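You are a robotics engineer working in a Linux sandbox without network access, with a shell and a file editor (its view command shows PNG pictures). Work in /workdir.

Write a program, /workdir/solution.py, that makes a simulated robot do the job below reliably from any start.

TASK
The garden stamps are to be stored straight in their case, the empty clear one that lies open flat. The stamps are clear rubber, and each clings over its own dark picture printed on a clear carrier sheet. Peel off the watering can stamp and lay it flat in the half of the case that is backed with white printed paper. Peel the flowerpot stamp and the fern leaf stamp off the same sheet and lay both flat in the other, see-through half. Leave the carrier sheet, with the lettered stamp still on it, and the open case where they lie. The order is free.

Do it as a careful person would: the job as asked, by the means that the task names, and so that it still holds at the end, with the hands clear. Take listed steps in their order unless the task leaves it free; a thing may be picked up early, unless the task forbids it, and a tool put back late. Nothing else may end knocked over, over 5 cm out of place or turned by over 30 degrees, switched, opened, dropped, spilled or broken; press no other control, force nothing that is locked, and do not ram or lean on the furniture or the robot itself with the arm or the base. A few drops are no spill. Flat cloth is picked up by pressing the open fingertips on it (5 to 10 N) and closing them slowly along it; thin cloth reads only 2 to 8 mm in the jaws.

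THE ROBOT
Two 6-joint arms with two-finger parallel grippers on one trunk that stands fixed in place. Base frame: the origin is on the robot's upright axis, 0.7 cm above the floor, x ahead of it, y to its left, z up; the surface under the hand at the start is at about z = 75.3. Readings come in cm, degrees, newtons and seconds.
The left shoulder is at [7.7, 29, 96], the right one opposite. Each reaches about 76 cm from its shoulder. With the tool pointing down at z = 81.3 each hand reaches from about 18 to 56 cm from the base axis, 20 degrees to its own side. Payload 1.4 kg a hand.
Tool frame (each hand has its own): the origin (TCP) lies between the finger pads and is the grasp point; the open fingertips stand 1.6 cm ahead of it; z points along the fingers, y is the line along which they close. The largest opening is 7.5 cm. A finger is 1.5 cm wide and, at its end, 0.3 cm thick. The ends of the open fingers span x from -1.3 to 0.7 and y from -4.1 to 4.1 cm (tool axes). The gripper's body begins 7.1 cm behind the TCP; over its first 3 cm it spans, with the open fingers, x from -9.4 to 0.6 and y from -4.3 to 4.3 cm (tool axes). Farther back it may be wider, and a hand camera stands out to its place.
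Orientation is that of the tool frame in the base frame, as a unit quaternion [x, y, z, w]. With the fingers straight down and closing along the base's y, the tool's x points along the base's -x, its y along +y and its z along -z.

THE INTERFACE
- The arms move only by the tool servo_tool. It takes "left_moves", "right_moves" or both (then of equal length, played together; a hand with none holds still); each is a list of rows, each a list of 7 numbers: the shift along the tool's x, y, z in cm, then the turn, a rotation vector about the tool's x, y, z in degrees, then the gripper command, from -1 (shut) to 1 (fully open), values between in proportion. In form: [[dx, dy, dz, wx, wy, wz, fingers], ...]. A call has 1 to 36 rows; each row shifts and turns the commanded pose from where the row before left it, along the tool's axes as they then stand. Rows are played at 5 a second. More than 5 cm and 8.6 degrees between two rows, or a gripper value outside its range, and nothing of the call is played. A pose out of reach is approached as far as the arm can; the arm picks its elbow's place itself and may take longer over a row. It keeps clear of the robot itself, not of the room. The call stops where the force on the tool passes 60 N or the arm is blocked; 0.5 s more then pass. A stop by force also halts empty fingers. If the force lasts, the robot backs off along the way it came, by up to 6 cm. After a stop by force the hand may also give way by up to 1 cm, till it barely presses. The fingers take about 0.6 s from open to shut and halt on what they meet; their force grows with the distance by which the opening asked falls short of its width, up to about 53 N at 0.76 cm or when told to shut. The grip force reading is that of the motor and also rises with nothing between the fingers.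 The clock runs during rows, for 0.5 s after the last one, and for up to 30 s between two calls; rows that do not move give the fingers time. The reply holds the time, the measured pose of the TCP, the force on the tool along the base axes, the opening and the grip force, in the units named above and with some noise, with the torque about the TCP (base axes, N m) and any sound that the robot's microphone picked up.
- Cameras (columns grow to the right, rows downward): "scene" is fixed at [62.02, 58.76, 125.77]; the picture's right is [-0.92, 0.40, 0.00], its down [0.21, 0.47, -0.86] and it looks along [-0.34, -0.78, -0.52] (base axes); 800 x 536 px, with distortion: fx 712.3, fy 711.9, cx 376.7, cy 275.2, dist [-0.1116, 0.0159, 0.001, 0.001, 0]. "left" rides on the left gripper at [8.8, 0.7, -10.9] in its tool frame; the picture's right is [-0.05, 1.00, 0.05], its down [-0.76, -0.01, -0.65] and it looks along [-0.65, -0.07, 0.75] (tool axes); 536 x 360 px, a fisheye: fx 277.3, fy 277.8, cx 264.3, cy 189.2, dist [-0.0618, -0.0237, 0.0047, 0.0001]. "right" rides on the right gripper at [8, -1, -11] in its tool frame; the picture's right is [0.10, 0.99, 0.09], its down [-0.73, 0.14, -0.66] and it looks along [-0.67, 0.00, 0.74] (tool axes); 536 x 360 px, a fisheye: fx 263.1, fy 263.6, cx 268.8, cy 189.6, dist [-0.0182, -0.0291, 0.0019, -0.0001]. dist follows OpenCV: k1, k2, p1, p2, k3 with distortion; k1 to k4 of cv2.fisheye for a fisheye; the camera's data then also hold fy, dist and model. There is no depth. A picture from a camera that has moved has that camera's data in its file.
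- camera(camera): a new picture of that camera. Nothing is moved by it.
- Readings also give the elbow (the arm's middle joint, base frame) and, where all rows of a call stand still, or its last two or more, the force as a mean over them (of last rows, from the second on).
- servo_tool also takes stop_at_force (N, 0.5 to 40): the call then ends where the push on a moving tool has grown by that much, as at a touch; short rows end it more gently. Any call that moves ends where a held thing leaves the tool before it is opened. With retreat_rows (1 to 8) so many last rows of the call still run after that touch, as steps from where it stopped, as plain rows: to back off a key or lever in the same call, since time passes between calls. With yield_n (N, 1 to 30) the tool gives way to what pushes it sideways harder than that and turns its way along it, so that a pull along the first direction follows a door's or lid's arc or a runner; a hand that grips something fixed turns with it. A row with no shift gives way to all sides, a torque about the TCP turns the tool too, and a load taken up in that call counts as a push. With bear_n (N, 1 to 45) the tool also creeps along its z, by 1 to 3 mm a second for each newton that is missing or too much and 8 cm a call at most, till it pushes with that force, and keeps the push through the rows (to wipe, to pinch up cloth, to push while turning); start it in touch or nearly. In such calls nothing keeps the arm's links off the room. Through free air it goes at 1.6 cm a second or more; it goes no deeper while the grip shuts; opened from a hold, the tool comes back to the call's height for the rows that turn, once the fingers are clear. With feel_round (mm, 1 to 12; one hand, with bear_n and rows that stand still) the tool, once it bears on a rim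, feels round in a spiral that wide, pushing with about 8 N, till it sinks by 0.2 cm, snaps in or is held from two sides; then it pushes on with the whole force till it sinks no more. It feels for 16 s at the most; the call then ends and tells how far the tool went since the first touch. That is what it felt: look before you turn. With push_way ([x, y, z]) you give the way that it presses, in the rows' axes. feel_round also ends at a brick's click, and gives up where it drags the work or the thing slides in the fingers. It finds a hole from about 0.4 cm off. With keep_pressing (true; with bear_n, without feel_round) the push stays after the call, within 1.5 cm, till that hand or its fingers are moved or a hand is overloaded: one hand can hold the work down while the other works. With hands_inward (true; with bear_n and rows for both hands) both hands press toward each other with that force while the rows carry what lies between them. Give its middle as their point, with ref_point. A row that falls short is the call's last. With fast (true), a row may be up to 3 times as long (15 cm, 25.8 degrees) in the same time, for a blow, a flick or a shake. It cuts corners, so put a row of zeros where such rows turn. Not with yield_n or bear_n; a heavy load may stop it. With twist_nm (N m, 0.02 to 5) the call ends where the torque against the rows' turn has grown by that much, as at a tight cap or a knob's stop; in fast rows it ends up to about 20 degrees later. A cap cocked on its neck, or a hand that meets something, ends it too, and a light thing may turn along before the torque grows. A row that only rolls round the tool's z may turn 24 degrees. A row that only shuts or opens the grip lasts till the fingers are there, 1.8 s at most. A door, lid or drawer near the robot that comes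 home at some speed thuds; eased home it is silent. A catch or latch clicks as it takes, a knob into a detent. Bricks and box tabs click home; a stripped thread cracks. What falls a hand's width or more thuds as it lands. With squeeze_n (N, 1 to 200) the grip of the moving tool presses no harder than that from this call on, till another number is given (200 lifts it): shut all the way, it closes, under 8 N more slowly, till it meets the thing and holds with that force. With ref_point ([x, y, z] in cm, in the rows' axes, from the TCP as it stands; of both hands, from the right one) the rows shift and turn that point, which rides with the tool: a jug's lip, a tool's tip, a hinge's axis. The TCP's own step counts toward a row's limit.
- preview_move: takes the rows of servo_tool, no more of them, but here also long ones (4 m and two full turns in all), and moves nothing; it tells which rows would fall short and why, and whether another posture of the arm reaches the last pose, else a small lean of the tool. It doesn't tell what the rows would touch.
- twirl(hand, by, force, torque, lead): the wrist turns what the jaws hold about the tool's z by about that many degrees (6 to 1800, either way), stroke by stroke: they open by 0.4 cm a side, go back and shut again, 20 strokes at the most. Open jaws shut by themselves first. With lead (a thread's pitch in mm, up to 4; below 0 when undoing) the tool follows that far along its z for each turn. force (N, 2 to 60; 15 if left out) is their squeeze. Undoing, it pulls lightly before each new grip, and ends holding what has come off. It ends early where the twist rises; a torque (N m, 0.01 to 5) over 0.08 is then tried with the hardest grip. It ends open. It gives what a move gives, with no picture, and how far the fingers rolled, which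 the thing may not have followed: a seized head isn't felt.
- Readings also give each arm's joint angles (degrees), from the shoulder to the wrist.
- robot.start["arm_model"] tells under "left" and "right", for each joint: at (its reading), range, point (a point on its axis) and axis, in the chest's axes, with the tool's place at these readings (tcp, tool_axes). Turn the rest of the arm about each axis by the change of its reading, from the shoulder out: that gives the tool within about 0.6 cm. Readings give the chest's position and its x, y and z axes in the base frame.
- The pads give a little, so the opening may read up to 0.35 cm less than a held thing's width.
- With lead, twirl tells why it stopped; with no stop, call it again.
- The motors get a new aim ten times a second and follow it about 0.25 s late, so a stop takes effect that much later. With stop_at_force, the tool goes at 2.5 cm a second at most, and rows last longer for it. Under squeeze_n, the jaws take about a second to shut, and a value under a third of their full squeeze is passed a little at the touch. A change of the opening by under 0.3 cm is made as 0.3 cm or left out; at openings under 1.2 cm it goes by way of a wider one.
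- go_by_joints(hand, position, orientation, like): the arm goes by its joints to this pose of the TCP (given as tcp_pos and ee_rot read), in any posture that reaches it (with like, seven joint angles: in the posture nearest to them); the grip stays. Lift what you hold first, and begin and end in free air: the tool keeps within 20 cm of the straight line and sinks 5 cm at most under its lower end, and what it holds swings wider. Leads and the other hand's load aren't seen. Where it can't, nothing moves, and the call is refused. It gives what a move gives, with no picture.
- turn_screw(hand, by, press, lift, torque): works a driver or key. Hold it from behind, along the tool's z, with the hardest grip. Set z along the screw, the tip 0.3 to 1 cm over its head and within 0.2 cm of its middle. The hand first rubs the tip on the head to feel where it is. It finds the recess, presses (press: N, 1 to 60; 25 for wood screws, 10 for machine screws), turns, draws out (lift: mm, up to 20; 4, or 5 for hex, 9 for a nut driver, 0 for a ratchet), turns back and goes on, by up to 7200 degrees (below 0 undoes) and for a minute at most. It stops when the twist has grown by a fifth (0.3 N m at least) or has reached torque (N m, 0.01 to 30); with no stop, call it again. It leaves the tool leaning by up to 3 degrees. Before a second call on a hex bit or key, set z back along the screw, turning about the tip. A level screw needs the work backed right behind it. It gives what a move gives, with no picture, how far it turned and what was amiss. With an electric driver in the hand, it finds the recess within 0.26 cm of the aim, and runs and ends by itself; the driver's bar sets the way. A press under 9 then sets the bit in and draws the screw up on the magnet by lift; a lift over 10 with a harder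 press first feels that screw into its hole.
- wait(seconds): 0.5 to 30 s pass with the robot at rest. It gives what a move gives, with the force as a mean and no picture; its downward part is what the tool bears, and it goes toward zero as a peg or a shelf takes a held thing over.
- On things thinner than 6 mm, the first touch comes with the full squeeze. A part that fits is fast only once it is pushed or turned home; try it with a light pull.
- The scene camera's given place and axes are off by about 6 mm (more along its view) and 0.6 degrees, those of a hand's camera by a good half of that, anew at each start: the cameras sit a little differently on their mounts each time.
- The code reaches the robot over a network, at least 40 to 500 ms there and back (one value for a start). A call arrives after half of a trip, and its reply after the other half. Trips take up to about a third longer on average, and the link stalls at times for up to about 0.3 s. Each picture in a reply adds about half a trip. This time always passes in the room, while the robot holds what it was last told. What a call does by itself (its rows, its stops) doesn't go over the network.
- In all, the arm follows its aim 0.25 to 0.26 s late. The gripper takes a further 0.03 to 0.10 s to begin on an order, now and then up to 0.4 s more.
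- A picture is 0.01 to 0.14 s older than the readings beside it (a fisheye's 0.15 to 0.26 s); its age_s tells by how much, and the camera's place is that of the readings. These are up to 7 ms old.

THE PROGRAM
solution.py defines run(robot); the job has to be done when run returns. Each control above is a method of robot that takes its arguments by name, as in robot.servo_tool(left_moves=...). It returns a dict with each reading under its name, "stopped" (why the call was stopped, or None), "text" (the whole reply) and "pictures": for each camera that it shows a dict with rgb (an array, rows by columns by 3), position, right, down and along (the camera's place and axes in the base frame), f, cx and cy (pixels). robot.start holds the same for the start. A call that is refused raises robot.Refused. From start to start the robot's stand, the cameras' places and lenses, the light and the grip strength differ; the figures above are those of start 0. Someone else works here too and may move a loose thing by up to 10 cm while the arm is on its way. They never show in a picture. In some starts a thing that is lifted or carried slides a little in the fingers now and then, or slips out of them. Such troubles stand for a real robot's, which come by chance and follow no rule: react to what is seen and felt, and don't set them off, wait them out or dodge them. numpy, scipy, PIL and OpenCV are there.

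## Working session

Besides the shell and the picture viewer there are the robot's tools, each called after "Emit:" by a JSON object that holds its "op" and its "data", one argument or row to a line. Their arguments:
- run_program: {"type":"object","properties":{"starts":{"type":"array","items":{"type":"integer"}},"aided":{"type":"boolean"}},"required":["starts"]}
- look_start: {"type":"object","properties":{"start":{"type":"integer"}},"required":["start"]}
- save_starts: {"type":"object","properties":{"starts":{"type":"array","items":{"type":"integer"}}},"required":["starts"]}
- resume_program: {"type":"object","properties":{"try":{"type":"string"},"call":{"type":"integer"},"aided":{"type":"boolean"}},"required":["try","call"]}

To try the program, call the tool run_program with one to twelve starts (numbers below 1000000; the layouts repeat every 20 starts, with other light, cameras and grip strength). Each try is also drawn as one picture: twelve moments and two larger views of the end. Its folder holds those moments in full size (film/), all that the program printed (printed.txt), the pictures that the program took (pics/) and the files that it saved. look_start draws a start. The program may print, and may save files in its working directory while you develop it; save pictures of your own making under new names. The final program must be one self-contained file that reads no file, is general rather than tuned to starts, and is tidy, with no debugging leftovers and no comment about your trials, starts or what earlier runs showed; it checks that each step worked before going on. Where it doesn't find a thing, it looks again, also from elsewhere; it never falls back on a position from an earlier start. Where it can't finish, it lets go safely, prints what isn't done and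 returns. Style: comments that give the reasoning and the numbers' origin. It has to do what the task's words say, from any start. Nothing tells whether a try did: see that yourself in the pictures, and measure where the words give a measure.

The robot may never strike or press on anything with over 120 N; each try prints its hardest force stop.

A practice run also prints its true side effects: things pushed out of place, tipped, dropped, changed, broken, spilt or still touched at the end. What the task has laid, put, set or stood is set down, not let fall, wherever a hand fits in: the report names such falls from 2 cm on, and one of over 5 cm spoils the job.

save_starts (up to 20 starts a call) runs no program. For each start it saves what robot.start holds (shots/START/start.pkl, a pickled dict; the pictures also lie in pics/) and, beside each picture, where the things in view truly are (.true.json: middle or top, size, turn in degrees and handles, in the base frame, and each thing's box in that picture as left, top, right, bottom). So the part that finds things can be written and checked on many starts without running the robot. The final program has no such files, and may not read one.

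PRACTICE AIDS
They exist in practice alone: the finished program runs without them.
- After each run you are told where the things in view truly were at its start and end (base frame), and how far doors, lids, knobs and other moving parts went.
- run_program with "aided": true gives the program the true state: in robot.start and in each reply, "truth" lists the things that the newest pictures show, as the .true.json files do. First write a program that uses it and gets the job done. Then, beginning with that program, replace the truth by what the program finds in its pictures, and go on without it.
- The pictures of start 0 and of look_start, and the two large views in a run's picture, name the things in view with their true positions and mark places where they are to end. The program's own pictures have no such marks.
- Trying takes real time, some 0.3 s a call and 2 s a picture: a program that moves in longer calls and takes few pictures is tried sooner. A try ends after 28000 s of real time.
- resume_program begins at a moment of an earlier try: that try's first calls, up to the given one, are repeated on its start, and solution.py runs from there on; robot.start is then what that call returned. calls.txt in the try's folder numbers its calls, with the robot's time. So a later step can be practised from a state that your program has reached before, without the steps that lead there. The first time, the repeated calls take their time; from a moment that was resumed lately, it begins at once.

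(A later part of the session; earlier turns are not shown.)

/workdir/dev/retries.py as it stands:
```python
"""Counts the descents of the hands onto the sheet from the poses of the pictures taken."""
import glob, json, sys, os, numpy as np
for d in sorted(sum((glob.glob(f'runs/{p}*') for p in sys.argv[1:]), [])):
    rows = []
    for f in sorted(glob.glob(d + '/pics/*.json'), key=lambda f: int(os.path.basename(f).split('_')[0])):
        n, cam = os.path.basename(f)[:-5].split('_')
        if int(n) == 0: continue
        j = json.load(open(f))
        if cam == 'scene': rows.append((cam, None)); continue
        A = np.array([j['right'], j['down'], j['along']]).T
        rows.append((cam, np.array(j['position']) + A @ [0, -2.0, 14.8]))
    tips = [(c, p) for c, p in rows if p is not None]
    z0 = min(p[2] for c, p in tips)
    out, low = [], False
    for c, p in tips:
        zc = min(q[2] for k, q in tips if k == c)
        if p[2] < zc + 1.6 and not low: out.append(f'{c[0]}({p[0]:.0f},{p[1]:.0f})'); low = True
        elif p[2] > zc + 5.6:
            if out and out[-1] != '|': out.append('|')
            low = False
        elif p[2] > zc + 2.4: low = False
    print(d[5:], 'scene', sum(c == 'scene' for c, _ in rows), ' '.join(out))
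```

View /workdir/dev/m.png

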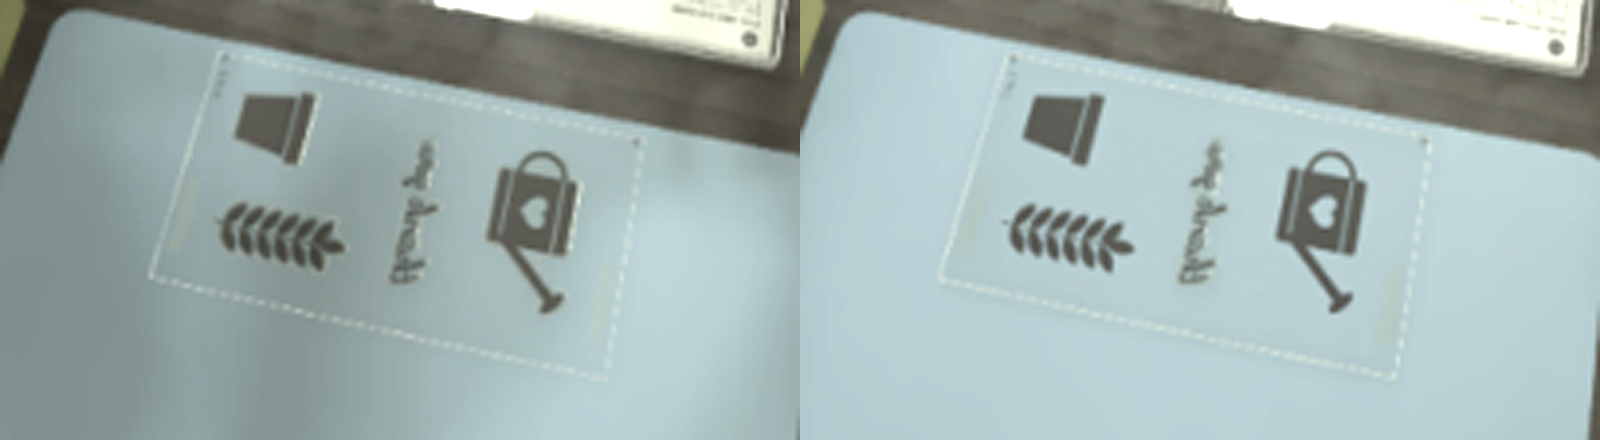

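Emit:
{"op": "run_program", "data": {
  "starts": [160,161,162,163,164,165,166,167,168,169]
}}

```text
start 160: the program ran to its end; ended at 393 s after 315 calls; force stops 0; side effects: none; picture: runs/044_start160/film.png
truly, at the start (base frame, cm): watering can stamp middle [56.4, 7.4, 75.7], turned 3.0 degrees; garden stamp case cover tray top [38.6, 8.5, 75.6], turned -87.0 degrees; flowerpot stamp middle [55.0, -3.5, 75.7], turned 3.0 degrees; garden stamp case base tray top [39.3, -6.4, 75.6], turned -87.0 degrees; fern stamp middle [59.1, -1.8, 75.7], turned 3.0 degrees; garden stamp case lid middle [38.6, 9.1, 75.6], turned to 90.0 degrees (shut 0.0, open 90.0); garden stamp case sleeve middle [38.6, 8.7, 75.4], turned to -0.0 degrees (shut 0.0, open 5.0); garden stamp case spine middle [38.9, 1.1, 75.4], turned to 90.0 degrees (shut 0.0, open 90.0); garden stamp case middle [39.3, -6.5, 75.7], turned -87.0 degrees; cardstock sheet middle [60.8, 27.6, 75.4], its own corners [[51.8, 34.1, 75.4], [51.7, 21.4, 75.4], [69.8, 21.2, 75.4], [69.9, 33.9, 75.4]], 100% lying open; thank-you stamp middle [56.9, 3.0, 75.7], turned 3.0 degrees; watering can stamp sheet middle [56.9, 2.4, 75.5], turned 3.0 degrees; cardstock sheet middle [60.6, 43.1, 75.4], its own corners [[51.1, 48.8, 75.4], [52.1, 36.1, 75.4], [70.1, 37.5, 75.4], [69.1, 50.2, 75.4]], 100% lying open; desk mat middle [74.2, 3.2, 75.4], turned -87.0 degrees
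truly, at the end (base frame, cm): watering can stamp middle [41.1, 8.7, 75.8], turned 1.0 degrees; garden stamp case cover tray top [38.6, 8.5, 75.6], turned -87.0 degrees; flowerpot stamp middle [43.7, -6.7, 75.8], turned 4.0 degrees; garden stamp case base tray top [39.3, -6.4, 75.6], turned -87.0 degrees; fern stamp middle [38.3, -6.7, 75.8], turned 4.0 degrees; garden stamp case lid middle [38.6, 9.1, 75.6], turned to 90.0 degrees (shut 0.0, open 90.0); garden stamp case sleeve middle [38.6, 8.7, 75.4], turned to -0.0 degrees (shut 0.0, open 5.0); garden stamp case middle [39.3, -6.5, 75.7], turned -87.0 degrees; garden stamp case spine middle [38.9, 1.1, 75.4], turned to 90.0 degrees (shut 0.0, open 90.0); cardstock sheet middle [60.8, 27.6, 75.4], its own corners [[51.8, 34.1, 75.4], [51.7, 21.4, 75.4], [69.8, 21.2, 75.4], [69.9, 33.9, 75.4]], 100% lying open; cardstock sheet middle [60.6, 43.1, 75.4], its own corners [[51.1, 48.8, 75.4], [52.1, 36.1, 75.4], [70.1, 37.5, 75.4], [69.1, 50.2, 75.4]], 100% lying open; thank-you stamp middle [56.9, 3.0, 75.7], turned 3.0 degrees; watering can stamp sheet middle [56.9, 2.4, 75.6], turned 3.0 degrees
truly, parts that move: garden stamp case lid turns from 0 (shut) to 90 (open) degrees: 90 at the start, 90 to 90 on the way, 90 at the end; garden stamp case sleeve turns from 0 (shut) to 5 (open) degrees: -0 at the start, -0 to -0 on the way, -0 at the end; garden stamp case spine turns from 0 (shut) to 90 (open) degrees: 90 at the start, 90 to 90 on the way, 90 at the end; butterfly stamp case spine turns from 0 (shut) to 90 (open) degrees: 0 at the start, 0 to 0 on the way, 0 at the end; tea stamp case spine turns from 0 (shut) to 90 (open) degrees: -0 at the start, -0 to -0 on the way, -0 at the end; tea stamp case sleeve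 turns from 0 (shut) to 5 (open) degrees: -0 at the start, -0 to -0 on the way, -0 at the end

start 161: the program ran to its end; ended at 396 s after 270 calls; force stops 0; side effects: none; picture: runs/044_start161/film.png
truly, at the start (base frame, cm): watering can stamp middle [50.0, 9.0, 77.0], turned -6.0 degrees; garden stamp case cover tray top [32.6, 12.6, 76.9], turned -96.0 degrees; flowerpot stamp middle [47.1, -1.6, 77.0], turned -6.0 degrees; garden stamp case base tray top [31.1, -2.2, 76.9], turned -96.0 degrees; fern stamp middle [51.4, -0.5, 77.0], turned -6.0 degrees; garden stamp case lid middle [32.6, 13.2, 76.9], turned to 90.0 degrees (shut 0.0, open 90.0); garden stamp case sleeve middle [32.6, 12.7, 76.7], turned to -0.0 degrees (shut 0.0, open 5.0); garden stamp case middle [31.1, -2.4, 77.0], turned -96.0 degrees; garden stamp case spine middle [31.8, 5.2, 76.7], turned to 90.0 degrees (shut 0.0, open 90.0); thank-you stamp middle [49.9, 4.6, 77.0], turned -6.0 degrees; watering can stamp sheet middle [49.8, 4.0, 76.8], turned -6.0 degrees; cardstock sheet middle [57.2, 28.4, 76.7], its own corners [[49.2, 36.0, 76.7], [47.3, 23.5, 76.7], [65.2, 20.8, 76.7], [67.1, 33.4, 76.7]], 100% lying open; cardstock sheet middle [59.2, 43.8, 76.7], its own corners [[50.5, 50.7, 76.7], [49.8, 38.0, 76.7], [67.8, 36.9, 76.7], [68.6, 49.6, 76.7]], 100% lying open; tea stamp case spine middle [65.0, -23.6, 78.0], turned to -0.0 degrees (shut 0.0, open 90.0); desk mat middle [67.0, 2.3, 76.7], turned -96.0 degrees; tea stamp case sleeve middle [64.4, -30.2, 78.7], turned to -0.0 degrees (shut 0.0, open 5.0)
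truly, at the end (base frame, cm): watering can stamp middle [35.2, 12.3, 77.1], turned -6.0 degrees; garden stamp case cover tray top [32.6, 12.6, 76.9], turned -96.0 degrees; flowerpot stamp middle [35.9, -2.4, 77.1], turned -8.0 degrees; garden stamp case base tray top [31.1, -2.2, 76.9], turned -96.0 degrees; fern stamp middle [30.5, -2.6, 77.1], turned -7.0 degrees; garden stamp case lid middle [32.6, 13.2, 76.9], turned to 90.0 degrees (shut 0.0, open 90.0); garden stamp case sleeve middle [32.6, 12.7, 76.7], turned to -0.0 degrees (shut 0.0, open 5.0); garden stamp case spine middle [31.8, 5.2, 76.7], turned to 90.0 degrees (shut 0.0, open 90.0); garden stamp case middle [31.1, -2.4, 77.0], turned -96.0 degrees; cardstock sheet middle [57.2, 28.4, 76.7], its own corners [[49.2, 36.0, 76.7], [47.3, 23.5, 76.7], [65.2, 20.8, 76.7], [67.1, 33.4, 76.7]], 100% lying open; grid paper pad middle [55.2, -43.8, 77.0], turned -96.0 degrees; thank-you stamp middle [49.8, 3.6, 77.0], turned -5.0 degrees; watering can stamp sheet middle [49.7, 3.0, 76.9], turned -5.0 degrees; cardstock sheet middle [59.2, 43.8, 76.7], its own corners [[50.5, 50.7, 76.7], [49.8, 38.0, 76.7], [67.8, 36.9, 76.7], [68.6, 49.6, 76.7]], 100% lying open; tea stamp case sleeve middle [64.4, -30.2, 78.7], turned to -0.0 degrees (shut 0.0, open 5.0); tea stamp case lid middle [64.3, -30.7, 78.5], turned to -0.0 degrees (shut 0.0, open 90.0)
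truly, parts that move: garden stamp case lid turns from 0 (shut) to 90 (open) degrees: 90 at the start, 90 to 90 on the way, 90 at the end; garden stamp case sleeve turns from 0 (shut) to 5 (open) degrees: -0 at the start, -0 to -0 on the way, -0 at the end; garden stamp case spine turns from 0 (shut) to 90 (open) degrees: 90 at the start, 90 to 90 on the way, 90 at the end; tea stamp case spine turns from 0 (shut) to 90 (open) degrees: -0 at the start, -0 to -0 on the way, -0 at the end; tea stamp case sleeve turns from 0 (shut) to 5 (open) degrees: -0 at the start, -0 to -0 on the way, -0 at the end; tea stamp case lid turns from 0 (shut) to 90 (open) degrees: -0 at the start, -0 to -0 on the way, -0 at the end

start 162: the program ran to its end; ended at 567 s after 371 calls; force stops 0; side effects: none; picture: runs/044_start162/film.png
truly, at the start (base frame, cm): watering can stamp middle [62.1, 8.3, 76.1], turned 5.0 degrees; garden stamp case cover tray top [44.3, 8.8, 76.1], turned -85.0 degrees; flowerpot stamp middle [61.0, -2.6, 76.1], turned 5.0 degrees; garden stamp case base tray top [45.5, -6.1, 76.1], turned -85.0 degrees; fern stamp middle [65.2, -0.9, 76.1], turned 5.0 degrees; garden stamp case lid middle [44.2, 9.4, 76.0], turned to 90.0 degrees (shut 0.0, open 90.0); garden stamp case sleeve middle [44.3, 8.9, 75.8], turned to -0.0 degrees (shut 0.0, open 5.0); garden stamp case spine middle [44.9, 1.4, 75.9], turned to 90.0 degrees (shut 0.0, open 90.0); garden stamp case middle [45.5, -6.2, 76.1], turned -85.0 degrees; thank-you stamp middle [62.7, 3.9, 76.1], turned 5.0 degrees; watering can stamp sheet middle [62.8, 3.3, 76.0], turned 5.0 degrees; cardstock sheet middle [65.8, 28.7, 75.8], its own corners [[56.6, 34.8, 75.8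], [56.9, 22.1, 75.8], [75.0, 22.5, 75.8], [74.6, 35.2, 75.8]], 100% lying open; cardstock sheet middle [65.0, 44.1, 75.8], its own corners [[55.3, 49.4, 75.8], [56.8, 36.8, 75.8], [74.8, 38.9, 75.8], [73.3, 51.5, 75.8]], 100% lying open
truly, at the end (base frame, cm): watering can stamp middle [46.7, 9.9, 76.2], turned 0.0 degrees; garden stamp case cover tray top [44.3, 8.9, 76.1], turned -85.0 degrees; flowerpot stamp middle [49.9, -5.8, 76.2], turned 5.0 degrees; garden stamp case base tray top [45.5, -6.0, 76.1], turned -85.0 degrees; fern stamp middle [43.9, -6.2, 76.2], turned 5.0 degrees; garden stamp case lid middle [44.3, 9.5, 76.0], turned to 90.0 degrees (shut 0.0, open 90.0); garden stamp case sleeve middle [44.3, 9.0, 75.8], turned to -0.0 degrees (shut 0.0, open 5.0); garden stamp case middle [45.6, -6.1, 76.1], turned -85.0 degrees; garden stamp case spine middle [44.9, 1.5, 75.9], turned to 90.0 degrees (shut 0.0, open 90.0); cardstock sheet middle [65.8, 28.7, 75.8], its own corners [[56.6, 34.8, 75.8], [56.9, 22.1, 75.8], [75.0, 22.5, 75.8], [74.6, 35.2, 75.8]], 100% lying open; cardstock sheet middle [65.0, 44.1, 75.8], its own corners [[55.3, 49.4, 75.8], [56.8, 36.8, 75.8], [74.8, 38.9, 75.8], [73.3, 51.5, 75.8]], 100% lying open; thank-you stamp middle [61.6, 3.5, 76.2], turned 5.0 degrees; watering can stamp sheet middle [61.7, 2.9, 76.0], turned 5.0 degrees
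truly, parts that move: garden stamp case lid turns from 0 (shut) to 90 (open) degrees: 90 at the start, 90 to 90 on the way, 90 at the end; garden stamp case sleeve turns from 0 (shut) to 5 (open) degrees: -0 at the start, -0 to -0 on the way, -0 at the end; garden stamp case spine turns from 0 (shut) to 90 (open) degrees: 90 at the start, 90 to 90 on the way, 90 at the end; tea stamp case spine turns from 0 (shut) to 90 (open) degrees: -0 at the start, -0 to -0 on the way, -0 at the end; tea stamp case sleeve turns from 0 (shut) to 5 (open) degrees: -0 at the start, -0 to -0 on the way, -0 at the end

start 163: the program ran to its end; ended at 367 s after 251 calls; force stops 0; side effects: none; picture: runs/044_start163/film.png
truly, at the start (base frame, cm): watering can stamp middle [49.4, -0.1, 76.0], turned -6.0 degrees; garden stamp case cover tray top [31.9, 3.5, 75.9], turned -96.0 degrees; flowerpot stamp middle [46.4, -10.7, 76.0], turned -6.0 degrees; garden stamp case base tray top [30.5, -11.4, 75.9], turned -96.0 degrees; fern stamp middle [50.8, -9.7, 76.0], turned -6.0 degrees; garden stamp case lid middle [32.0, 4.1, 75.9], turned to 90.0 degrees (shut 0.0, open 90.0); garden stamp case sleeve middle [31.9, 3.6, 75.7], turned to -0.0 degrees (shut 0.0, open 5.0); garden stamp case spine middle [31.2, -3.9, 75.8], turned to 90.0 degrees (shut 0.0, open 90.0); garden stamp case middle [30.4, -11.5, 76.0], turned -96.0 degrees; thank-you stamp middle [49.2, -4.6, 76.0], turned -6.0 degrees; watering can stamp sheet middle [49.2, -5.1, 75.9], turned -6.0 degrees; cardstock sheet middle [56.6, 19.2, 75.7], its own corners [[48.6, 26.9, 75.7], [46.7, 14.3, 75.7], [64.6, 11.6, 75.7], [66.4, 24.2, 75.7]], 100% lying open; tea stamp case spine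 middle [64.3, -32.8, 77.0], turned to -0.0 degrees (shut 0.0, open 90.0); tea stamp case sleeve middle [63.7, -39.4, 77.7], turned to -0.0 degrees (shut 0.0, open 5.0); tea stamp case lid middle [63.6, -39.9, 77.5], turned to -0.0 degrees (shut 0.0, open 90.0); tea stamp case middle [63.7, -39.5, 76.6], turned -96.0 degrees
truly, at the end (base frame, cm): watering can stamp middle [34.8, 3.2, 76.1], turned -7.0 degrees; garden stamp case cover tray top [32.1, 3.5, 76.0], turned -96.0 degrees; flowerpot stamp middle [35.3, -11.9, 76.1], turned -7.0 degrees; garden stamp case base tray top [30.6, -11.3, 75.9], turned -96.0 degrees; fern stamp middle [29.3, -12.1, 76.1], turned -6.0 degrees; garden stamp case middle [30.6, -11.4, 76.0], turned -96.0 degrees; garden stamp case lid middle [32.1, 4.2, 75.9], turned to 90.0 degrees (shut 0.0, open 90.0); garden stamp case spine middle [31.3, -3.8, 75.8], turned to 90.0 degrees (shut 0.0, open 90.0); garden stamp case sleeve middle [32.1, 3.7, 75.7], turned to -0.0 degrees (shut 0.0, open 5.0); cardstock sheet middle [56.6, 19.2, 75.7], its own corners [[48.6, 26.9, 75.7], [46.7, 14.3, 75.7], [64.6, 11.6, 75.7], [66.4, 24.2, 75.7]], 100% lying open; cardstock sheet middle [58.6, 34.6, 75.7], its own corners [[49.9, 41.5, 75.7], [49.1, 28.9, 75.7], [67.2, 27.7, 75.7], [68.0, 40.4, 75.7]], 100% lying open; watering can stamp sheet middle [49.1, -5.6, 75.9], turned -5.0 degrees; thank-you stamp middle [49.2, -5.0, 76.1], turned -5.0 degrees; tea stamp case spine middle [64.3, -32.8, 77.0], turned to -0.0 degrees (shut 0.0, open 90.0); tea stamp case sleeve middle [63.7, -39.4, 77.7], turned to -0.0 degrees (shut 0.0, open 5.0); tea stamp case lid middle [63.6, -39.9, 77.5], turned to -0.0 degrees (shut 0.0, open 90.0)
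truly, parts that move: garden stamp case lid turns from 0 (shut) to 90 (open) degrees: 90 at the start, 90 to 90 on the way, 90 at the end; garden stamp case sleeve turns from 0 (shut) to 5 (open) degrees: -0 at the start, -0 to -0 on the way, -0 at the end; garden stamp case spine turns from 0 (shut) to 90 (open) degrees: 90 at the start, 90 to 90 on the way, 90 at the end; tea stamp case spine turns from 0 (shut) to 90 (open) degrees: -0 at the start, -0 to -0 on the way, -0 at the end; tea stamp case sleeve turns from 0 (shut) to 5 (open) degrees: -0 at the start, -0 to -0 on the way, -0 at the end; tea stamp case lid turns from 0 (shut) to 90 (open) degrees: -0 at the start, -0 to -0 on the way, -0 at the end

start 164: the program ran to its end; ended at 748 s after 562 calls; force stops 0; side effects: none; picture: runs/044_start164/film.png
truly, at the start (base frame, cm): watering can stamp middle [60.1, 10.0, 77.3], turned 6.0 degrees; garden stamp case cover tray top [42.2, 10.0, 77.2], turned -84.0 degrees; flowerpot stamp middle [59.3, -1.0, 77.3], turned 6.0 degrees; garden stamp case base tray top [43.8, -4.8, 77.2], turned -84.0 degrees; fern stamp middle [63.4, 0.9, 77.3], turned 6.0 degrees; garden stamp case lid middle [42.2, 10.6, 77.2], turned to 90.0 degrees (shut 0.0, open 90.0); garden stamp case sleeve middle [42.2, 10.2, 77.0], turned to -0.0 degrees (shut 0.0, open 5.0); garden stamp case spine middle [43.0, 2.7, 77.1], turned to 90.0 degrees (shut 0.0, open 90.0); garden stamp case middle [43.8, -4.9, 77.3], turned -84.0 degrees; thank-you stamp middle [60.8, 5.6, 77.3], turned 6.0 degrees; watering can stamp sheet middle [60.9, 5.0, 77.2], turned 6.0 degrees; cardstock sheet middle [63.2, 30.4, 77.0], its own corners [[53.9, 36.3,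 77.0], [54.5, 23.6, 77.0], [72.6, 24.6, 77.0], [71.9, 37.2, 77.0]], 100% lying open; cardstock sheet middle [62.1, 45.9, 77.0], its own corners [[52.2, 50.9, 77.0], [54.0, 38.3, 77.0], [71.9, 40.9, 77.0], [70.2, 53.4, 77.0]], 100% lying open
truly, at the end (base frame, cm): watering can stamp middle [45.6, 10.7, 77.4], turned 4.0 degrees; garden stamp case cover tray top [41.3, 10.2, 77.3], turned -83.0 degrees; flowerpot stamp middle [47.9, -4.2, 77.4], turned 6.0 degrees; garden stamp case base tray top [43.1, -4.6, 77.2], turned -83.0 degrees; fern stamp middle [41.9, -5.0, 77.4], turned 5.0 degrees; garden stamp case lid middle [41.3, 10.8, 77.2], turned to 90.0 degrees (shut 0.0, open 90.0); garden stamp case sleeve middle [41.3, 10.3, 77.0], turned to -0.0 degrees (shut 0.0, open 5.0); garden stamp case middle [43.1, -4.8, 77.3], turned -83.0 degrees; garden stamp case spine middle [42.2, 2.8, 77.1], turned to 90.0 degrees (shut 0.0, open 90.0); cardstock sheet middle [63.2, 30.4, 77.0], its own corners [[53.9, 36.3, 77.0], [54.5, 23.6, 77.0], [72.6, 24.6, 77.0], [71.9, 37.2, 77.0]], 100% lying open; cardstock sheet middle [62.1, 45.9, 77.0], its own corners [[52.2, 50.9, 77.0], [54.0, 38.3, 77.0], [71.9, 40.9, 77.0], [70.2, 53.4, 77.0]], 100% lying open; thank-you stamp middle [59.1, 4.5, 77.4], turned 7.0 degrees; watering can stamp sheet middle [59.2, 3.9, 77.2], turned 7.0 degrees
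truly, parts that move: garden stamp case lid turns from 0 (shut) to 90 (open) degrees: 90 at the start, 90 to 90 on the way, 90 at the end; garden stamp case sleeve turns from 0 (shut) to 5 (open) degrees: -0 at the start, -0 to -0 on the way, -0 at the end; garden stamp case spine turns from 0 (shut) to 90 (open) degrees: 90 at the start, 90 to 90 on the way, 90 at the end; tea stamp case spine turns from 0 (shut) to 90 (open) degrees: -0 at the start, -0 to -0 on the way, -0 at the end; tea stamp case sleeve turns from 0 (shut) to 5 (open) degrees: -0 at the start, -0 to -0 on the way, -0 at the end

start 165: the program ran to its end; ended at 366 s after 269 calls; force stops 0; side effects: none; picture: runs/044_start165/film.png
truly, at the start (base frame, cm): watering can stamp middle [44.5, 0.4, 76.2], turned -5.0 degrees; garden stamp case cover tray top [27.0, 3.9, 76.1], turned -95.0 degrees; flowerpot stamp middle [41.6, -10.2, 76.2], turned -5.0 degrees; garden stamp case base tray top [25.6, -10.9, 76.1], turned -95.0 degrees; fern stamp middle [45.9, -9.2, 76.2], turned -5.0 degrees; garden stamp case middle [25.6, -11.0, 76.2], turned -95.0 degrees; garden stamp case lid middle [27.1, 4.5, 76.1], turned to 90.0 degrees (shut 0.0, open 90.0); garden stamp case sleeve middle [27.0, 4.1, 75.9], turned to -0.0 degrees (shut 0.0, open 5.0); garden stamp case spine middle [26.3, -3.4, 75.9], turned to 90.0 degrees (shut 0.0, open 90.0); thank-you stamp middle [44.3, -4.0, 76.2], turned -5.0 degrees; watering can stamp sheet middle [44.3, -4.6, 76.0], turned -5.0 degrees; cardstock sheet middle [51.6, 19.8, 75.9], its own corners [[43.6, 27.4, 75.9], [41.7, 14.8, 75.9], [59.6, 12.2, 75.9], [61.5, 24.8, 75.9]], 100% lying open; tea stamp case spine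 middle [59.6, -32.2, 77.2], turned to -0.0 degrees (shut 0.0, open 90.0); tea stamp case sleeve middle [59.0, -38.8, 77.9], turned to -0.0 degrees (shut 0.0, open 5.0); tea stamp case lid middle [58.9, -39.3, 77.7], turned to -0.0 degrees (shut 0.0, open 90.0); tea stamp case middle [59.0, -38.9, 76.8], turned -95.0 degrees
truly, at the end (base frame, cm): watering can stamp middle [29.3, 3.1, 76.3], turned -6.0 degrees; garden stamp case cover tray top [27.0, 3.9, 76.1], turned -95.0 degrees; flowerpot stamp middle [30.1, -11.7, 76.3], turned -5.0 degrees; garden stamp case base tray top [25.6, -11.0, 76.1], turned -95.0 degrees; fern stamp middle [24.6, -11.2, 76.3], turned -5.0 degrees; garden stamp case middle [25.5, -11.1, 76.2], turned -95.0 degrees; cardstock sheet middle [51.6, 19.8, 75.9], its own corners [[43.6, 27.4, 75.9], [41.7, 14.8, 75.9], [59.6, 12.2, 75.9], [61.5, 24.8, 75.9]], 100% lying open; garden stamp case lid middle [27.0, 4.5, 76.1], turned to 90.0 degrees (shut 0.0, open 90.0); garden stamp case sleeve middle [27.0, 4.0, 75.9], turned to -0.0 degrees (shut 0.0, open 5.0); cardstock sheet middle [53.5, 35.2, 75.9], its own corners [[44.9, 42.1, 75.9], [44.1, 29.4, 75.9], [62.2, 28.3, 75.9], [62.9, 41.0, 75.9]], 100% lying open; garden stamp case spine middle [26.3, -3.5, 75.9], turned to 90.0 degrees (shut 0.0, open 90.0); watering can stamp sheet middle [44.2, -5.2, 76.1], turned -5.0 degrees; thank-you stamp middle [44.3, -4.6, 76.2], turned -5.0 degrees; tea stamp case spine middle [59.6, -32.2, 77.2], turned to -0.0 degrees (shut 0.0, open 90.0); tea stamp case sleeve middle [59.0, -38.8, 77.9], turned to -0.0 degrees (shut 0.0, open 5.0); tea stamp case lid middle [58.9, -39.3, 77.7], turned to -0.0 degrees (shut 0.0, open 90.0)
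truly, parts that move: garden stamp case lid turns from 0 (shut) to 90 (open) degrees: 90 at the start, 90 to 90 on the way, 90 at the end; garden stamp case sleeve turns from 0 (shut) to 5 (open) degrees: -0 at the start, -0 to -0 on the way, -0 at the end; garden stamp case spine turns from 0 (shut) to 90 (open) degrees: 90 at the start, 90 to 90 on the way, 90 at the end; tea stamp case spine turns from 0 (shut) to 90 (open) degrees: -0 at the start, -0 to -0 on the way, -0 at the end; tea stamp case sleeve turns from 0 (shut) to 5 (open) degrees: -0 at the start, -0 to -0 on the way, -0 at the end; tea stamp case lid turns from 0 (shut) to 90 (open) degrees: -0 at the start, -0 to -0 on the way, -0 at the end; butterfly stamp case spine turns from 0 (shut) to 90 (open) degrees: 0 at the start, 0 to 0 on the way, 0 at the end; leaf stamp case spine turns from 0 (shut) to 90 (open) degrees: 0 at the start, 0 to 0 on the way, 0 at the end

start 166: the program ran to its end; ended at 364 s after 268 calls; force stops 0; side effects: none; picture: runs/044_start166/film.png
truly, at the start (base frame, cm): watering can stamp middle [58.0, -1.4, 76.9], turned 1.0 degrees; garden stamp case cover tray top [40.2, 0.0, 76.8], turned -89.0 degrees; flowerpot stamp middle [56.3, -12.3, 76.9], turned 1.0 degrees; garden stamp case base tray top [40.6, -14.9, 76.8], turned -89.0 degrees; fern stamp middle [60.5, -10.7, 76.9], turned 1.0 degrees; garden stamp case lid middle [40.2, 0.6, 76.8], turned to 90.0 degrees (shut 0.0, open 90.0); garden stamp case sleeve middle [40.2, 0.2, 76.6], turned to -0.0 degrees (shut 0.0, open 5.0); garden stamp case spine middle [40.4, -7.4, 76.7], turned to 90.0 degrees (shut 0.0, open 90.0); garden stamp case middle [40.6, -15.0, 76.9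], turned -89.0 degrees; thank-you stamp middle [58.4, -5.8, 76.9], turned 1.0 degrees; watering can stamp sheet middle [58.4, -6.4, 76.8], turned 1.0 degrees; cardstock sheet middle [62.7, 18.7, 76.6], its own corners [[53.8, 25.3, 76.6], [53.5, 12.6, 76.6], [71.6, 12.1, 76.6], [71.9, 24.8, 76.6]], 100% lying open; cardstock sheet middle [62.8, 34.2, 76.6], its own corners [[53.4, 40.0, 76.6], [54.2, 27.3, 76.6], [72.2, 28.4, 76.6], [71.5, 41.1, 76.6]], 100% lying open
truly, at the end (base frame, cm): watering can stamp middle [42.5, -0.6, 77.0], turned 1.0 degrees; garden stamp case cover tray top [40.3, 0.0, 76.8], turned -88.0 degrees; flowerpot stamp middle [45.4, -14.8, 77.0], turned 1.0 degrees; garden stamp case base tray top [40.7, -14.9, 76.8], turned -88.0 degrees; fern stamp middle [40.2, -15.1, 77.0], turned 1.0 degrees; garden stamp case middle [40.7, -15.1, 76.9], turned -88.0 degrees; garden stamp case spine middle [40.5, -7.4, 76.7], turned to 90.0 degrees (shut 0.0, open 90.0); garden stamp case lid middle [40.2, 0.6, 76.8], turned to 90.0 degrees (shut 0.0, open 90.0); garden stamp case sleeve middle [40.3, 0.1, 76.6], turned to -0.0 degrees (shut 0.0, open 5.0); cardstock sheet middle [62.8, 34.2, 76.6], its own corners [[53.4, 40.0, 76.6], [54.2, 27.3, 76.6], [72.2, 28.4, 76.6], [71.5, 41.1, 76.6]], 100% lying open; cardstock sheet middle [62.7, 18.7, 76.6], its own corners [[53.8, 25.3, 76.6], [53.5, 12.6, 76.6], [71.6, 12.1, 76.6], [71.9, 24.8, 76.6]], 100% lying open; watering can stamp sheet middle [58.5, -7.5, 76.8], turned 2.0 degrees; thank-you stamp middle [58.5, -6.9, 76.9], turned 2.0 degrees
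truly, parts that move: garden stamp case lid turns from 0 (shut) to 90 (open) degrees: 90 at the start, 90 to 90 on the way, 90 at the end; garden stamp case sleeve turns from 0 (shut) to 5 (open) degrees: -0 at the start, -0 to -0 on the way, -0 at the end; garden stamp case spine turns from 0 (shut) to 90 (open) degrees: 90 at the start, 90 to 90 on the way, 90 at the end; tea stamp case spine turns from 0 (shut) to 90 (open) degrees: -0 at the start, -0 to -0 on the way, -0 at the end

start 167: the program ran to its end; ended at 313 s after 256 calls; force stops 0; side effects: none; picture: runs/044_start167/film.png
truly, at the start (base frame, cm): watering can stamp middle [50.1, -3.1, 77.3], turned 0.0 degrees; garden stamp case cover tray top [32.4, -1.3, 77.2], turned -90.0 degrees; flowerpot stamp middle [48.3, -13.9, 77.3], turned 0.0 degrees; garden stamp case base tray top [32.5, -16.2, 77.2], turned -90.0 degrees; fern stamp middle [52.5, -12.5, 77.3], turned 0.0 degrees; garden stamp case lid middle [32.4, -0.7, 77.2], turned to 90.0 degrees (shut 0.0, open 90.0); garden stamp case sleeve middle [32.4, -1.2, 77.0], turned to -0.0 degrees (shut 0.0, open 5.0); garden stamp case middle [32.5, -16.3, 77.3], turned -90.0 degrees; garden stamp case spine middle [32.5, -8.7, 77.1], turned to 90.0 degrees (shut 0.0, open 90.0); thank-you stamp middle [50.5, -7.5, 77.3], turned 0.0 degrees; watering can stamp sheet middle [50.5, -8.1, 77.2], turned 0.0 degrees; cardstock sheet middle [55.3, 16.9, 77.0], its own corners [[46.6, 23.7, 77.0], [46.0, 11.0, 77.0], [64.1, 10.2, 77.0], [64.7, 22.8, 77.0]], 100% lying open; tea stamp case spine middle [68.4, -34.0, 78.3], turned to -0.0 degrees (shut 0.0, open 90.0); tea stamp case sleeve middle [68.4, -40.7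, 79.0], turned to -0.0 degrees (shut 0.0, open 5.0); tea stamp case lid middle [68.4, -41.2, 78.8], turned to -0.0 degrees (shut 0.0, open 90.0); tea stamp case middle [68.4, -40.8, 77.9], turned -90.0 degrees
truly, at the end (base frame, cm): watering can stamp middle [35.2, -1.4, 77.4], turned -2.0 degrees; garden stamp case cover tray top [32.4, -1.3, 77.2], turned -90.0 degrees; flowerpot stamp middle [37.3, -16.3, 77.4], turned -1.0 degrees; garden stamp case base tray top [32.4, -16.2, 77.2], turned -90.0 degrees; fern stamp middle [31.9, -16.4, 77.4], turned -1.0 degrees; garden stamp case middle [32.4, -16.4, 77.3], turned -90.0 degrees; garden stamp case spine middle [32.4, -8.7, 77.1], turned to 90.0 degrees (shut 0.0, open 90.0); cardstock sheet middle [55.7, 32.4, 77.0], its own corners [[46.4, 38.4, 77.0], [46.9, 25.7, 77.0], [65.0, 26.5, 77.0], [64.5, 39.1, 77.0]], 100% lying open; garden stamp case sleeve middle [32.4, -1.2, 77.0], turned to -0.0 degrees (shut 0.0, open 5.0); garden stamp case lid middle [32.4, -0.7, 77.2], turned to 90.0 degrees (shut 0.0, open 90.0); cardstock sheet middle [55.3, 16.9, 77.0], its own corners [[46.6, 23.7, 77.0], [46.0, 11.0, 77.0], [64.1, 10.2, 77.0], [64.7, 22.8, 77.0]], 100% lying open; watering can stamp sheet middle [50.5, -8.5, 77.2], turned 1.0 degrees; thank-you stamp middle [50.5, -7.9, 77.3], turned 1.0 degrees; tea stamp case spine middle [68.4, -34.0, 78.3], turned to -0.0 degrees (shut 0.0, open 90.0); tea stamp case sleeve middle [68.4, -40.7, 79.0], turned to -0.0 degrees (shut 0.0, open 5.0); tea stamp case lid middle [68.4, -41.2, 78.8], turned to -0.0 degrees (shut 0.0, open 90.0)
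truly, parts that move: garden stamp case lid turns from 0 (shut) to 90 (open) degrees: 90 at the start, 90 to 90 on the way, 90 at the end; garden stamp case sleeve turns from 0 (shut) to 5 (open) degrees: -0 at the start, -0 to -0 on the way, -0 at the end; garden stamp case spine turns from 0 (shut) to 90 (open) degrees: 90 at the start, 90 to 90 on the way, 90 at the end; tea stamp case spine turns from 0 (shut) to 90 (open) degrees: -0 at the start, -0 to -0 on the way, -0 at the end; tea stamp case sleeve turns from 0 (shut) to 5 (open) degrees: -0 at the start, -0 to -0 on the way, -0 at the end; tea stamp case lid turns from 0 (shut) to 90 (open) degrees: -0 at the start, -0 to -0 on the way, -0 at the end

start 168: the program ran to its end; ended at 399 s after 287 calls; force stops 0; side effects: none; picture: runs/044_start168/film.png
truly, at the start (base frame, cm): watering can stamp middle [44.1, 6.1, 75.8], turned 1.0 degrees; garden stamp case cover tray top [26.4, 7.7, 75.8], turned -89.0 degrees; flowerpot stamp middle [42.3, -4.8, 75.8], turned 1.0 degrees; garden stamp case base tray top [26.6, -7.2, 75.8], turned -89.0 degrees; fern stamp middle [46.6, -3.3, 75.8], turned 1.0 degrees; garden stamp case middle [26.6, -7.3, 75.8], turned -89.0 degrees; garden stamp case lid middle [26.4, 8.4, 75.7], turned to 90.0 degrees (shut 0.0, open 90.0); garden stamp case sleeve middle [26.4, 7.9, 75.5], turned to -0.0 degrees (shut 0.0, open 5.0); garden stamp case spine middle [26.5, 0.3, 75.6], turned to 90.0 degrees (shut 0.0, open 90.0); watering can stamp sheet middle [44.5, 1.1, 75.7], turned 1.0 degrees; thank-you stamp middle [44.5, 1.7, 75.8], turned 1.0 degrees; cardstock sheet middle [49.1, 26.1, 75.5], its own corners [[40.4, 32.8, 75.5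], [39.9, 20.2, 75.5], [57.9, 19.4, 75.5], [58.4, 32.1, 75.5]], 100% lying open; tea stamp case spine middle [62.6, -24.7, 76.8], turned to -0.0 degrees (shut 0.0, open 90.0); desk mat middle [61.8, 1.3, 75.6], turned -89.0 degrees; cardstock sheet middle [49.5, 41.6, 75.5], its own corners [[40.1, 47.6, 75.5], [40.7, 34.9, 75.5], [58.8, 35.7, 75.5], [58.2, 48.4, 75.5]], 100% lying open; tea stamp case sleeve middle [62.7, -31.4, 77.5], turned to -0.0 degrees (shut 0.0, open 5.0)
truly, at the end (base frame, cm): watering can stamp middle [28.6, 7.9, 75.9], turned -2.0 degrees; garden stamp case cover tray top [26.3, 7.8, 75.8], turned -89.0 degrees; flowerpot stamp middle [31.1, -6.7, 75.9], turned 0.0 degrees; garden stamp case base tray top [26.5, -7.1, 75.8], turned -89.0 degrees; fern stamp middle [26.0, -7.4, 75.9], turned 3.0 degrees; cardstock sheet middle [49.1, 26.1, 75.5], its own corners [[40.4, 32.8, 75.5], [39.9, 20.2, 75.5], [57.9, 19.4, 75.5], [58.4, 32.1, 75.5]], 100% lying open; garden stamp case lid middle [26.3, 8.4, 75.7], turned to 90.0 degrees (shut 0.0, open 90.0); garden stamp case sleeve middle [26.3, 7.9, 75.5], turned to -0.0 degrees (shut 0.0, open 5.0); garden stamp case middle [26.5, -7.2, 75.8], turned -89.0 degrees; cardstock sheet middle [49.5, 41.6, 75.5], its own corners [[40.1, 47.6, 75.5], [40.7, 34.9, 75.5], [58.8, 35.7, 75.5], [58.2, 48.4, 75.5]], 100% lying open; garden stamp case spine middle [26.4, 0.4, 75.6], turned to 90.0 degrees (shut 0.0, open 90.0); thank-you stamp middle [44.6, 1.2, 75.9], turned 1.0 degrees; grid paper pad middle [55.0, -45.8, 75.9], turned -89.0 degrees; watering can stamp sheet middle [44.6, 0.6, 75.7], turned 1.0 degrees; tea stamp case sleeve middle [62.7, -31.4, 77.5], turned to -0.0 degrees (shut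 0.0, open 5.0); tea stamp case lid middle [62.7, -31.9, 77.3], turned to -0.0 degrees (shut 0.0, open 90.0)
truly, parts that move: garden stamp case lid turns from 0 (shut) to 90 (open) degrees: 90 at the start, 90 to 90 on the way, 90 at the end; garden stamp case sleeve turns from 0 (shut) to 5 (open) degrees: -0 at the start, -0 to -0 on the way, -0 at the end; garden stamp case spine turns from 0 (shut) to 90 (open) degrees: 90 at the start, 90 to 90 on the way, 90 at the end; tea stamp case spine turns from 0 (shut) to 90 (open) degrees: -0 at the start, -0 to -0 on the way, -0 at the end; tea stamp case sleeve turns from 0 (shut) to 5 (open) degrees: -0 at the start, -0 to -0 on the way, -0 at the end; tea stamp case lid turns from 0 (shut) to 90 (open) degrees: -0 at the start, -0 to -0 on the way, -0 at the end

start 169: the program ran to its end; ended at 342 s after 257 calls; force stops 0; side effects: none; picture: runs/044_start169/film.png
truly, at the start (base frame, cm): watering can stamp middle [58.7, 12.7, 75.6], turned 4.0 degrees; garden stamp case cover tray top [40.9, 13.4, 75.5], turned -86.0 degrees; flowerpot stamp middle [57.6, 1.8, 75.6], turned 4.0 degrees; garden stamp case base tray top [42.0, -1.5, 75.5], turned -86.0 degrees; fern stamp middle [61.7, 3.5, 75.6], turned 4.0 degrees; garden stamp case lid middle [40.9, 14.0, 75.5], turned to 90.0 degrees (shut 0.0, open 90.0); garden stamp case sleeve middle [40.9, 13.5, 75.3], turned to -0.0 degrees (shut 0.0, open 5.0); garden stamp case middle [42.0, -1.6, 75.6], turned -86.0 degrees; garden stamp case spine middle [41.4, 6.0, 75.3], turned to 90.0 degrees (shut 0.0, open 90.0); thank-you stamp middle [59.3, 8.4, 75.6], turned 4.0 degrees; watering can stamp sheet middle [59.4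, 7.8, 75.4], turned 4.0 degrees; cardstock sheet middle [62.5, 33.1, 75.2], its own corners [[53.4, 39.2, 75.2], [53.6, 26.5, 75.2], [71.7, 26.9, 75.2], [71.5, 39.6, 75.2]], 100% lying open
truly, at the end (base frame, cm): watering can stamp middle [43.6, 14.1, 75.7], turned 6.0 degrees; garden stamp case cover tray top [40.7, 13.5, 75.5], turned -86.0 degrees; flowerpot stamp middle [46.1, -0.7, 75.7], turned 6.0 degrees; garden stamp case base tray top [41.8, -1.4, 75.5], turned -86.0 degrees; fern stamp middle [41.1, -1.0, 75.7], turned 5.0 degrees; garden stamp case lid middle [40.7, 14.1, 75.5], turned to 90.0 degrees (shut 0.0, open 90.0); garden stamp case sleeve middle [40.7, 13.6, 75.3], turned to -0.0 degrees (shut 0.0, open 5.0); garden stamp case spine middle [41.3, 6.1, 75.3], turned to 90.0 degrees (shut 0.0, open 90.0); garden stamp case middle [41.8, -1.5, 75.6], turned -86.0 degrees; cardstock sheet middle [62.5, 33.1, 75.2], its own corners [[53.4, 39.2, 75.2], [53.6, 26.5, 75.2], [71.7, 26.9, 75.2], [71.5, 39.6, 75.2]], 100% lying open; thank-you stamp middle [59.2, 7.8, 75.6], turned 4.0 degrees; watering can stamp sheet middle [59.2, 7.2, 75.4], turned 4.0 degrees; cardstock sheet middle [61.9, 48.6, 75.2], its own corners [[52.3, 53.9, 75.2], [53.6, 41.3, 75.2], [71.6, 43.2, 75.2], [70.3, 55.8, 75.2]], 100% lying open
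truly, parts that move: garden stamp case lid turns from 0 (shut) to 90 (open) degrees: 90 at the start, 90 to 90 on the way, 90 at the end; garden stamp case sleeve turns from 0 (shut) to 5 (open) degrees: -0 at the start, -0 to -0 on the way, -0 at the end; garden stamp case spine turns from 0 (shut) to 90 (open) degrees: 90 at the start, 90 to 90 on the way, 90 at the end; butterfly stamp case spine turns from 0 (shut) to 90 (open) degrees: 0 at the start, 0 to 0 on the way, 0 at the end; tea stamp case spine turns from 0 (shut) to 90 (open) degrees: -0 at the start, -0 to -0 on the way, -0 at the end; tea stamp case sleeve turns from 0 (shut) to 5 (open) degrees: -0 at the start, -0 to -0 on the way, -0 at the end
```

```bash
cd /workdir; python3 dev/retries.py 044; cat runs/04[34]_*/printed.txt | wc -c; diff <(cat dev/src_v9/*.py) solution.py && echo "solution.py = v9"; grep -nEi "open\(|pickle|truth|imwrite|trial|debug|start [0-9]|run0|TODO" solution.py; grep -n "print(" solution.py | grep -v "_print("; awk 'length>120' solution.py | wc -l
```

```text
044_start160 scene 1 l(55,6) | r(53,-2) r(53,-3) r(53,-2) | r(58,-1) r(58,-1) |
044_start161 scene 1 l(48,10) | l(45,-1) | r(51,0) |
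044_start162 scene 1 l(61,8) | r(60,-2) | r(65,1) r(64,-1) r(64,-1) |
044_start163 scene 1 r(47,-0) | r(45,-11) | r(50,-10) |
044_start164 scene 1 l(59,11) | r(59,-0) | r(64,2) r(62,1) | r(63,-0) | r(63,1) r(62,0) | r(62,-0) |
044_start165 scene 1 r(43,1) r(44,0) | r(41,-10) | r(46,-10) |
044_start166 scene 1 r(56,-1) | r(54,-11) | r(60,-10) |
044_start167 scene 1 r(50,-3) | r(48,-14) | r(53,-12) |
044_start168 scene 1 l(44,6) | l(42,-5) | l(47,-3) l(47,-3) |
044_start169 scene 1 l(58,11) | l(58,0) | l(63,3) |
0
solution.py = v9
1196:                print(f'Not done: clearing the {hand.side} hand away, because {trouble}.')
1205:            print(f'Not done: the {stamp.name} stamp, because {trouble}.')
0
```

View /workdir/runs/044_start164/film.png

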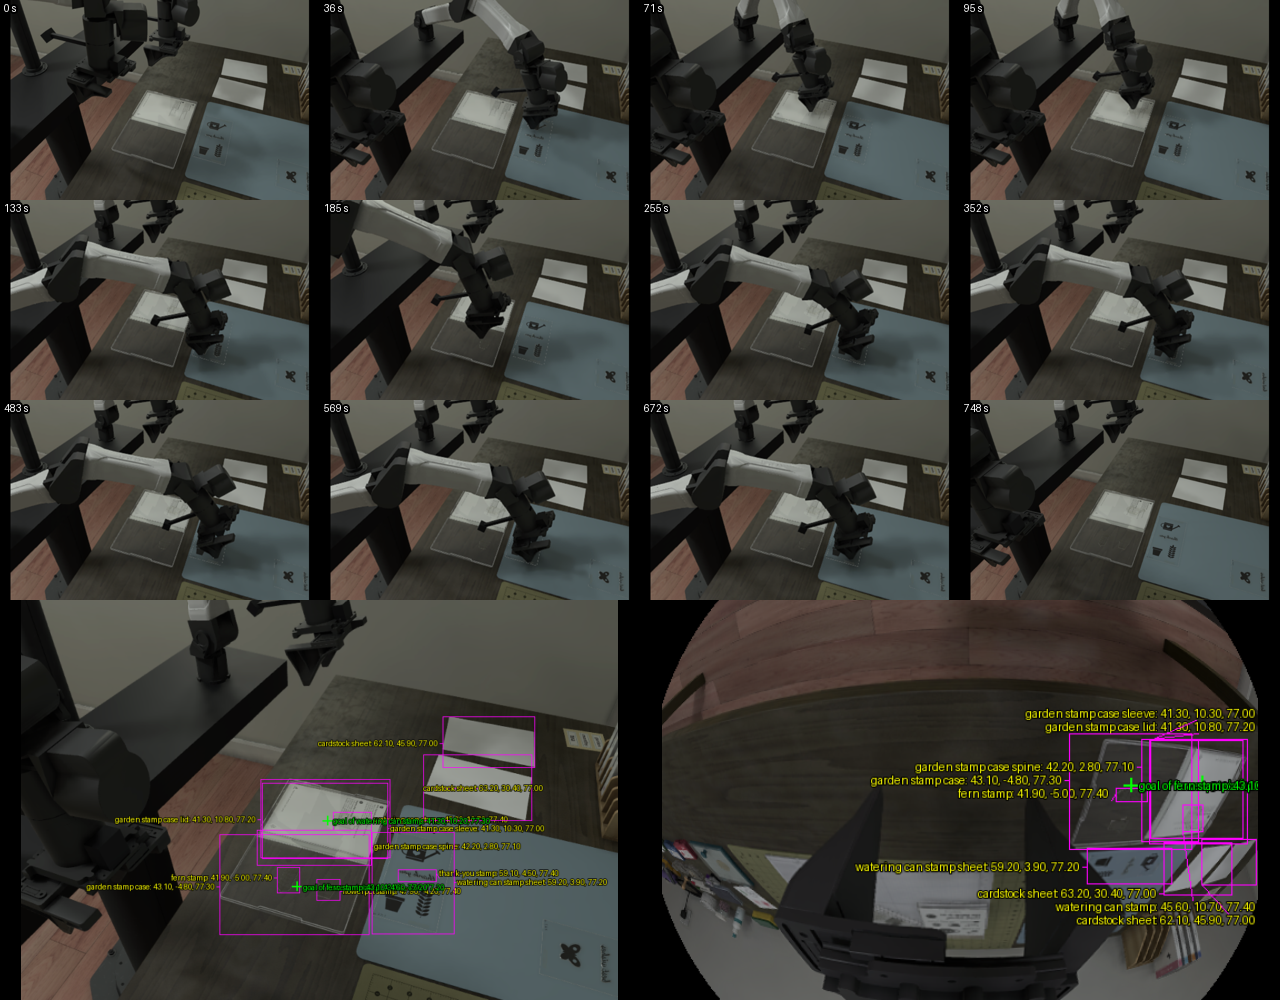

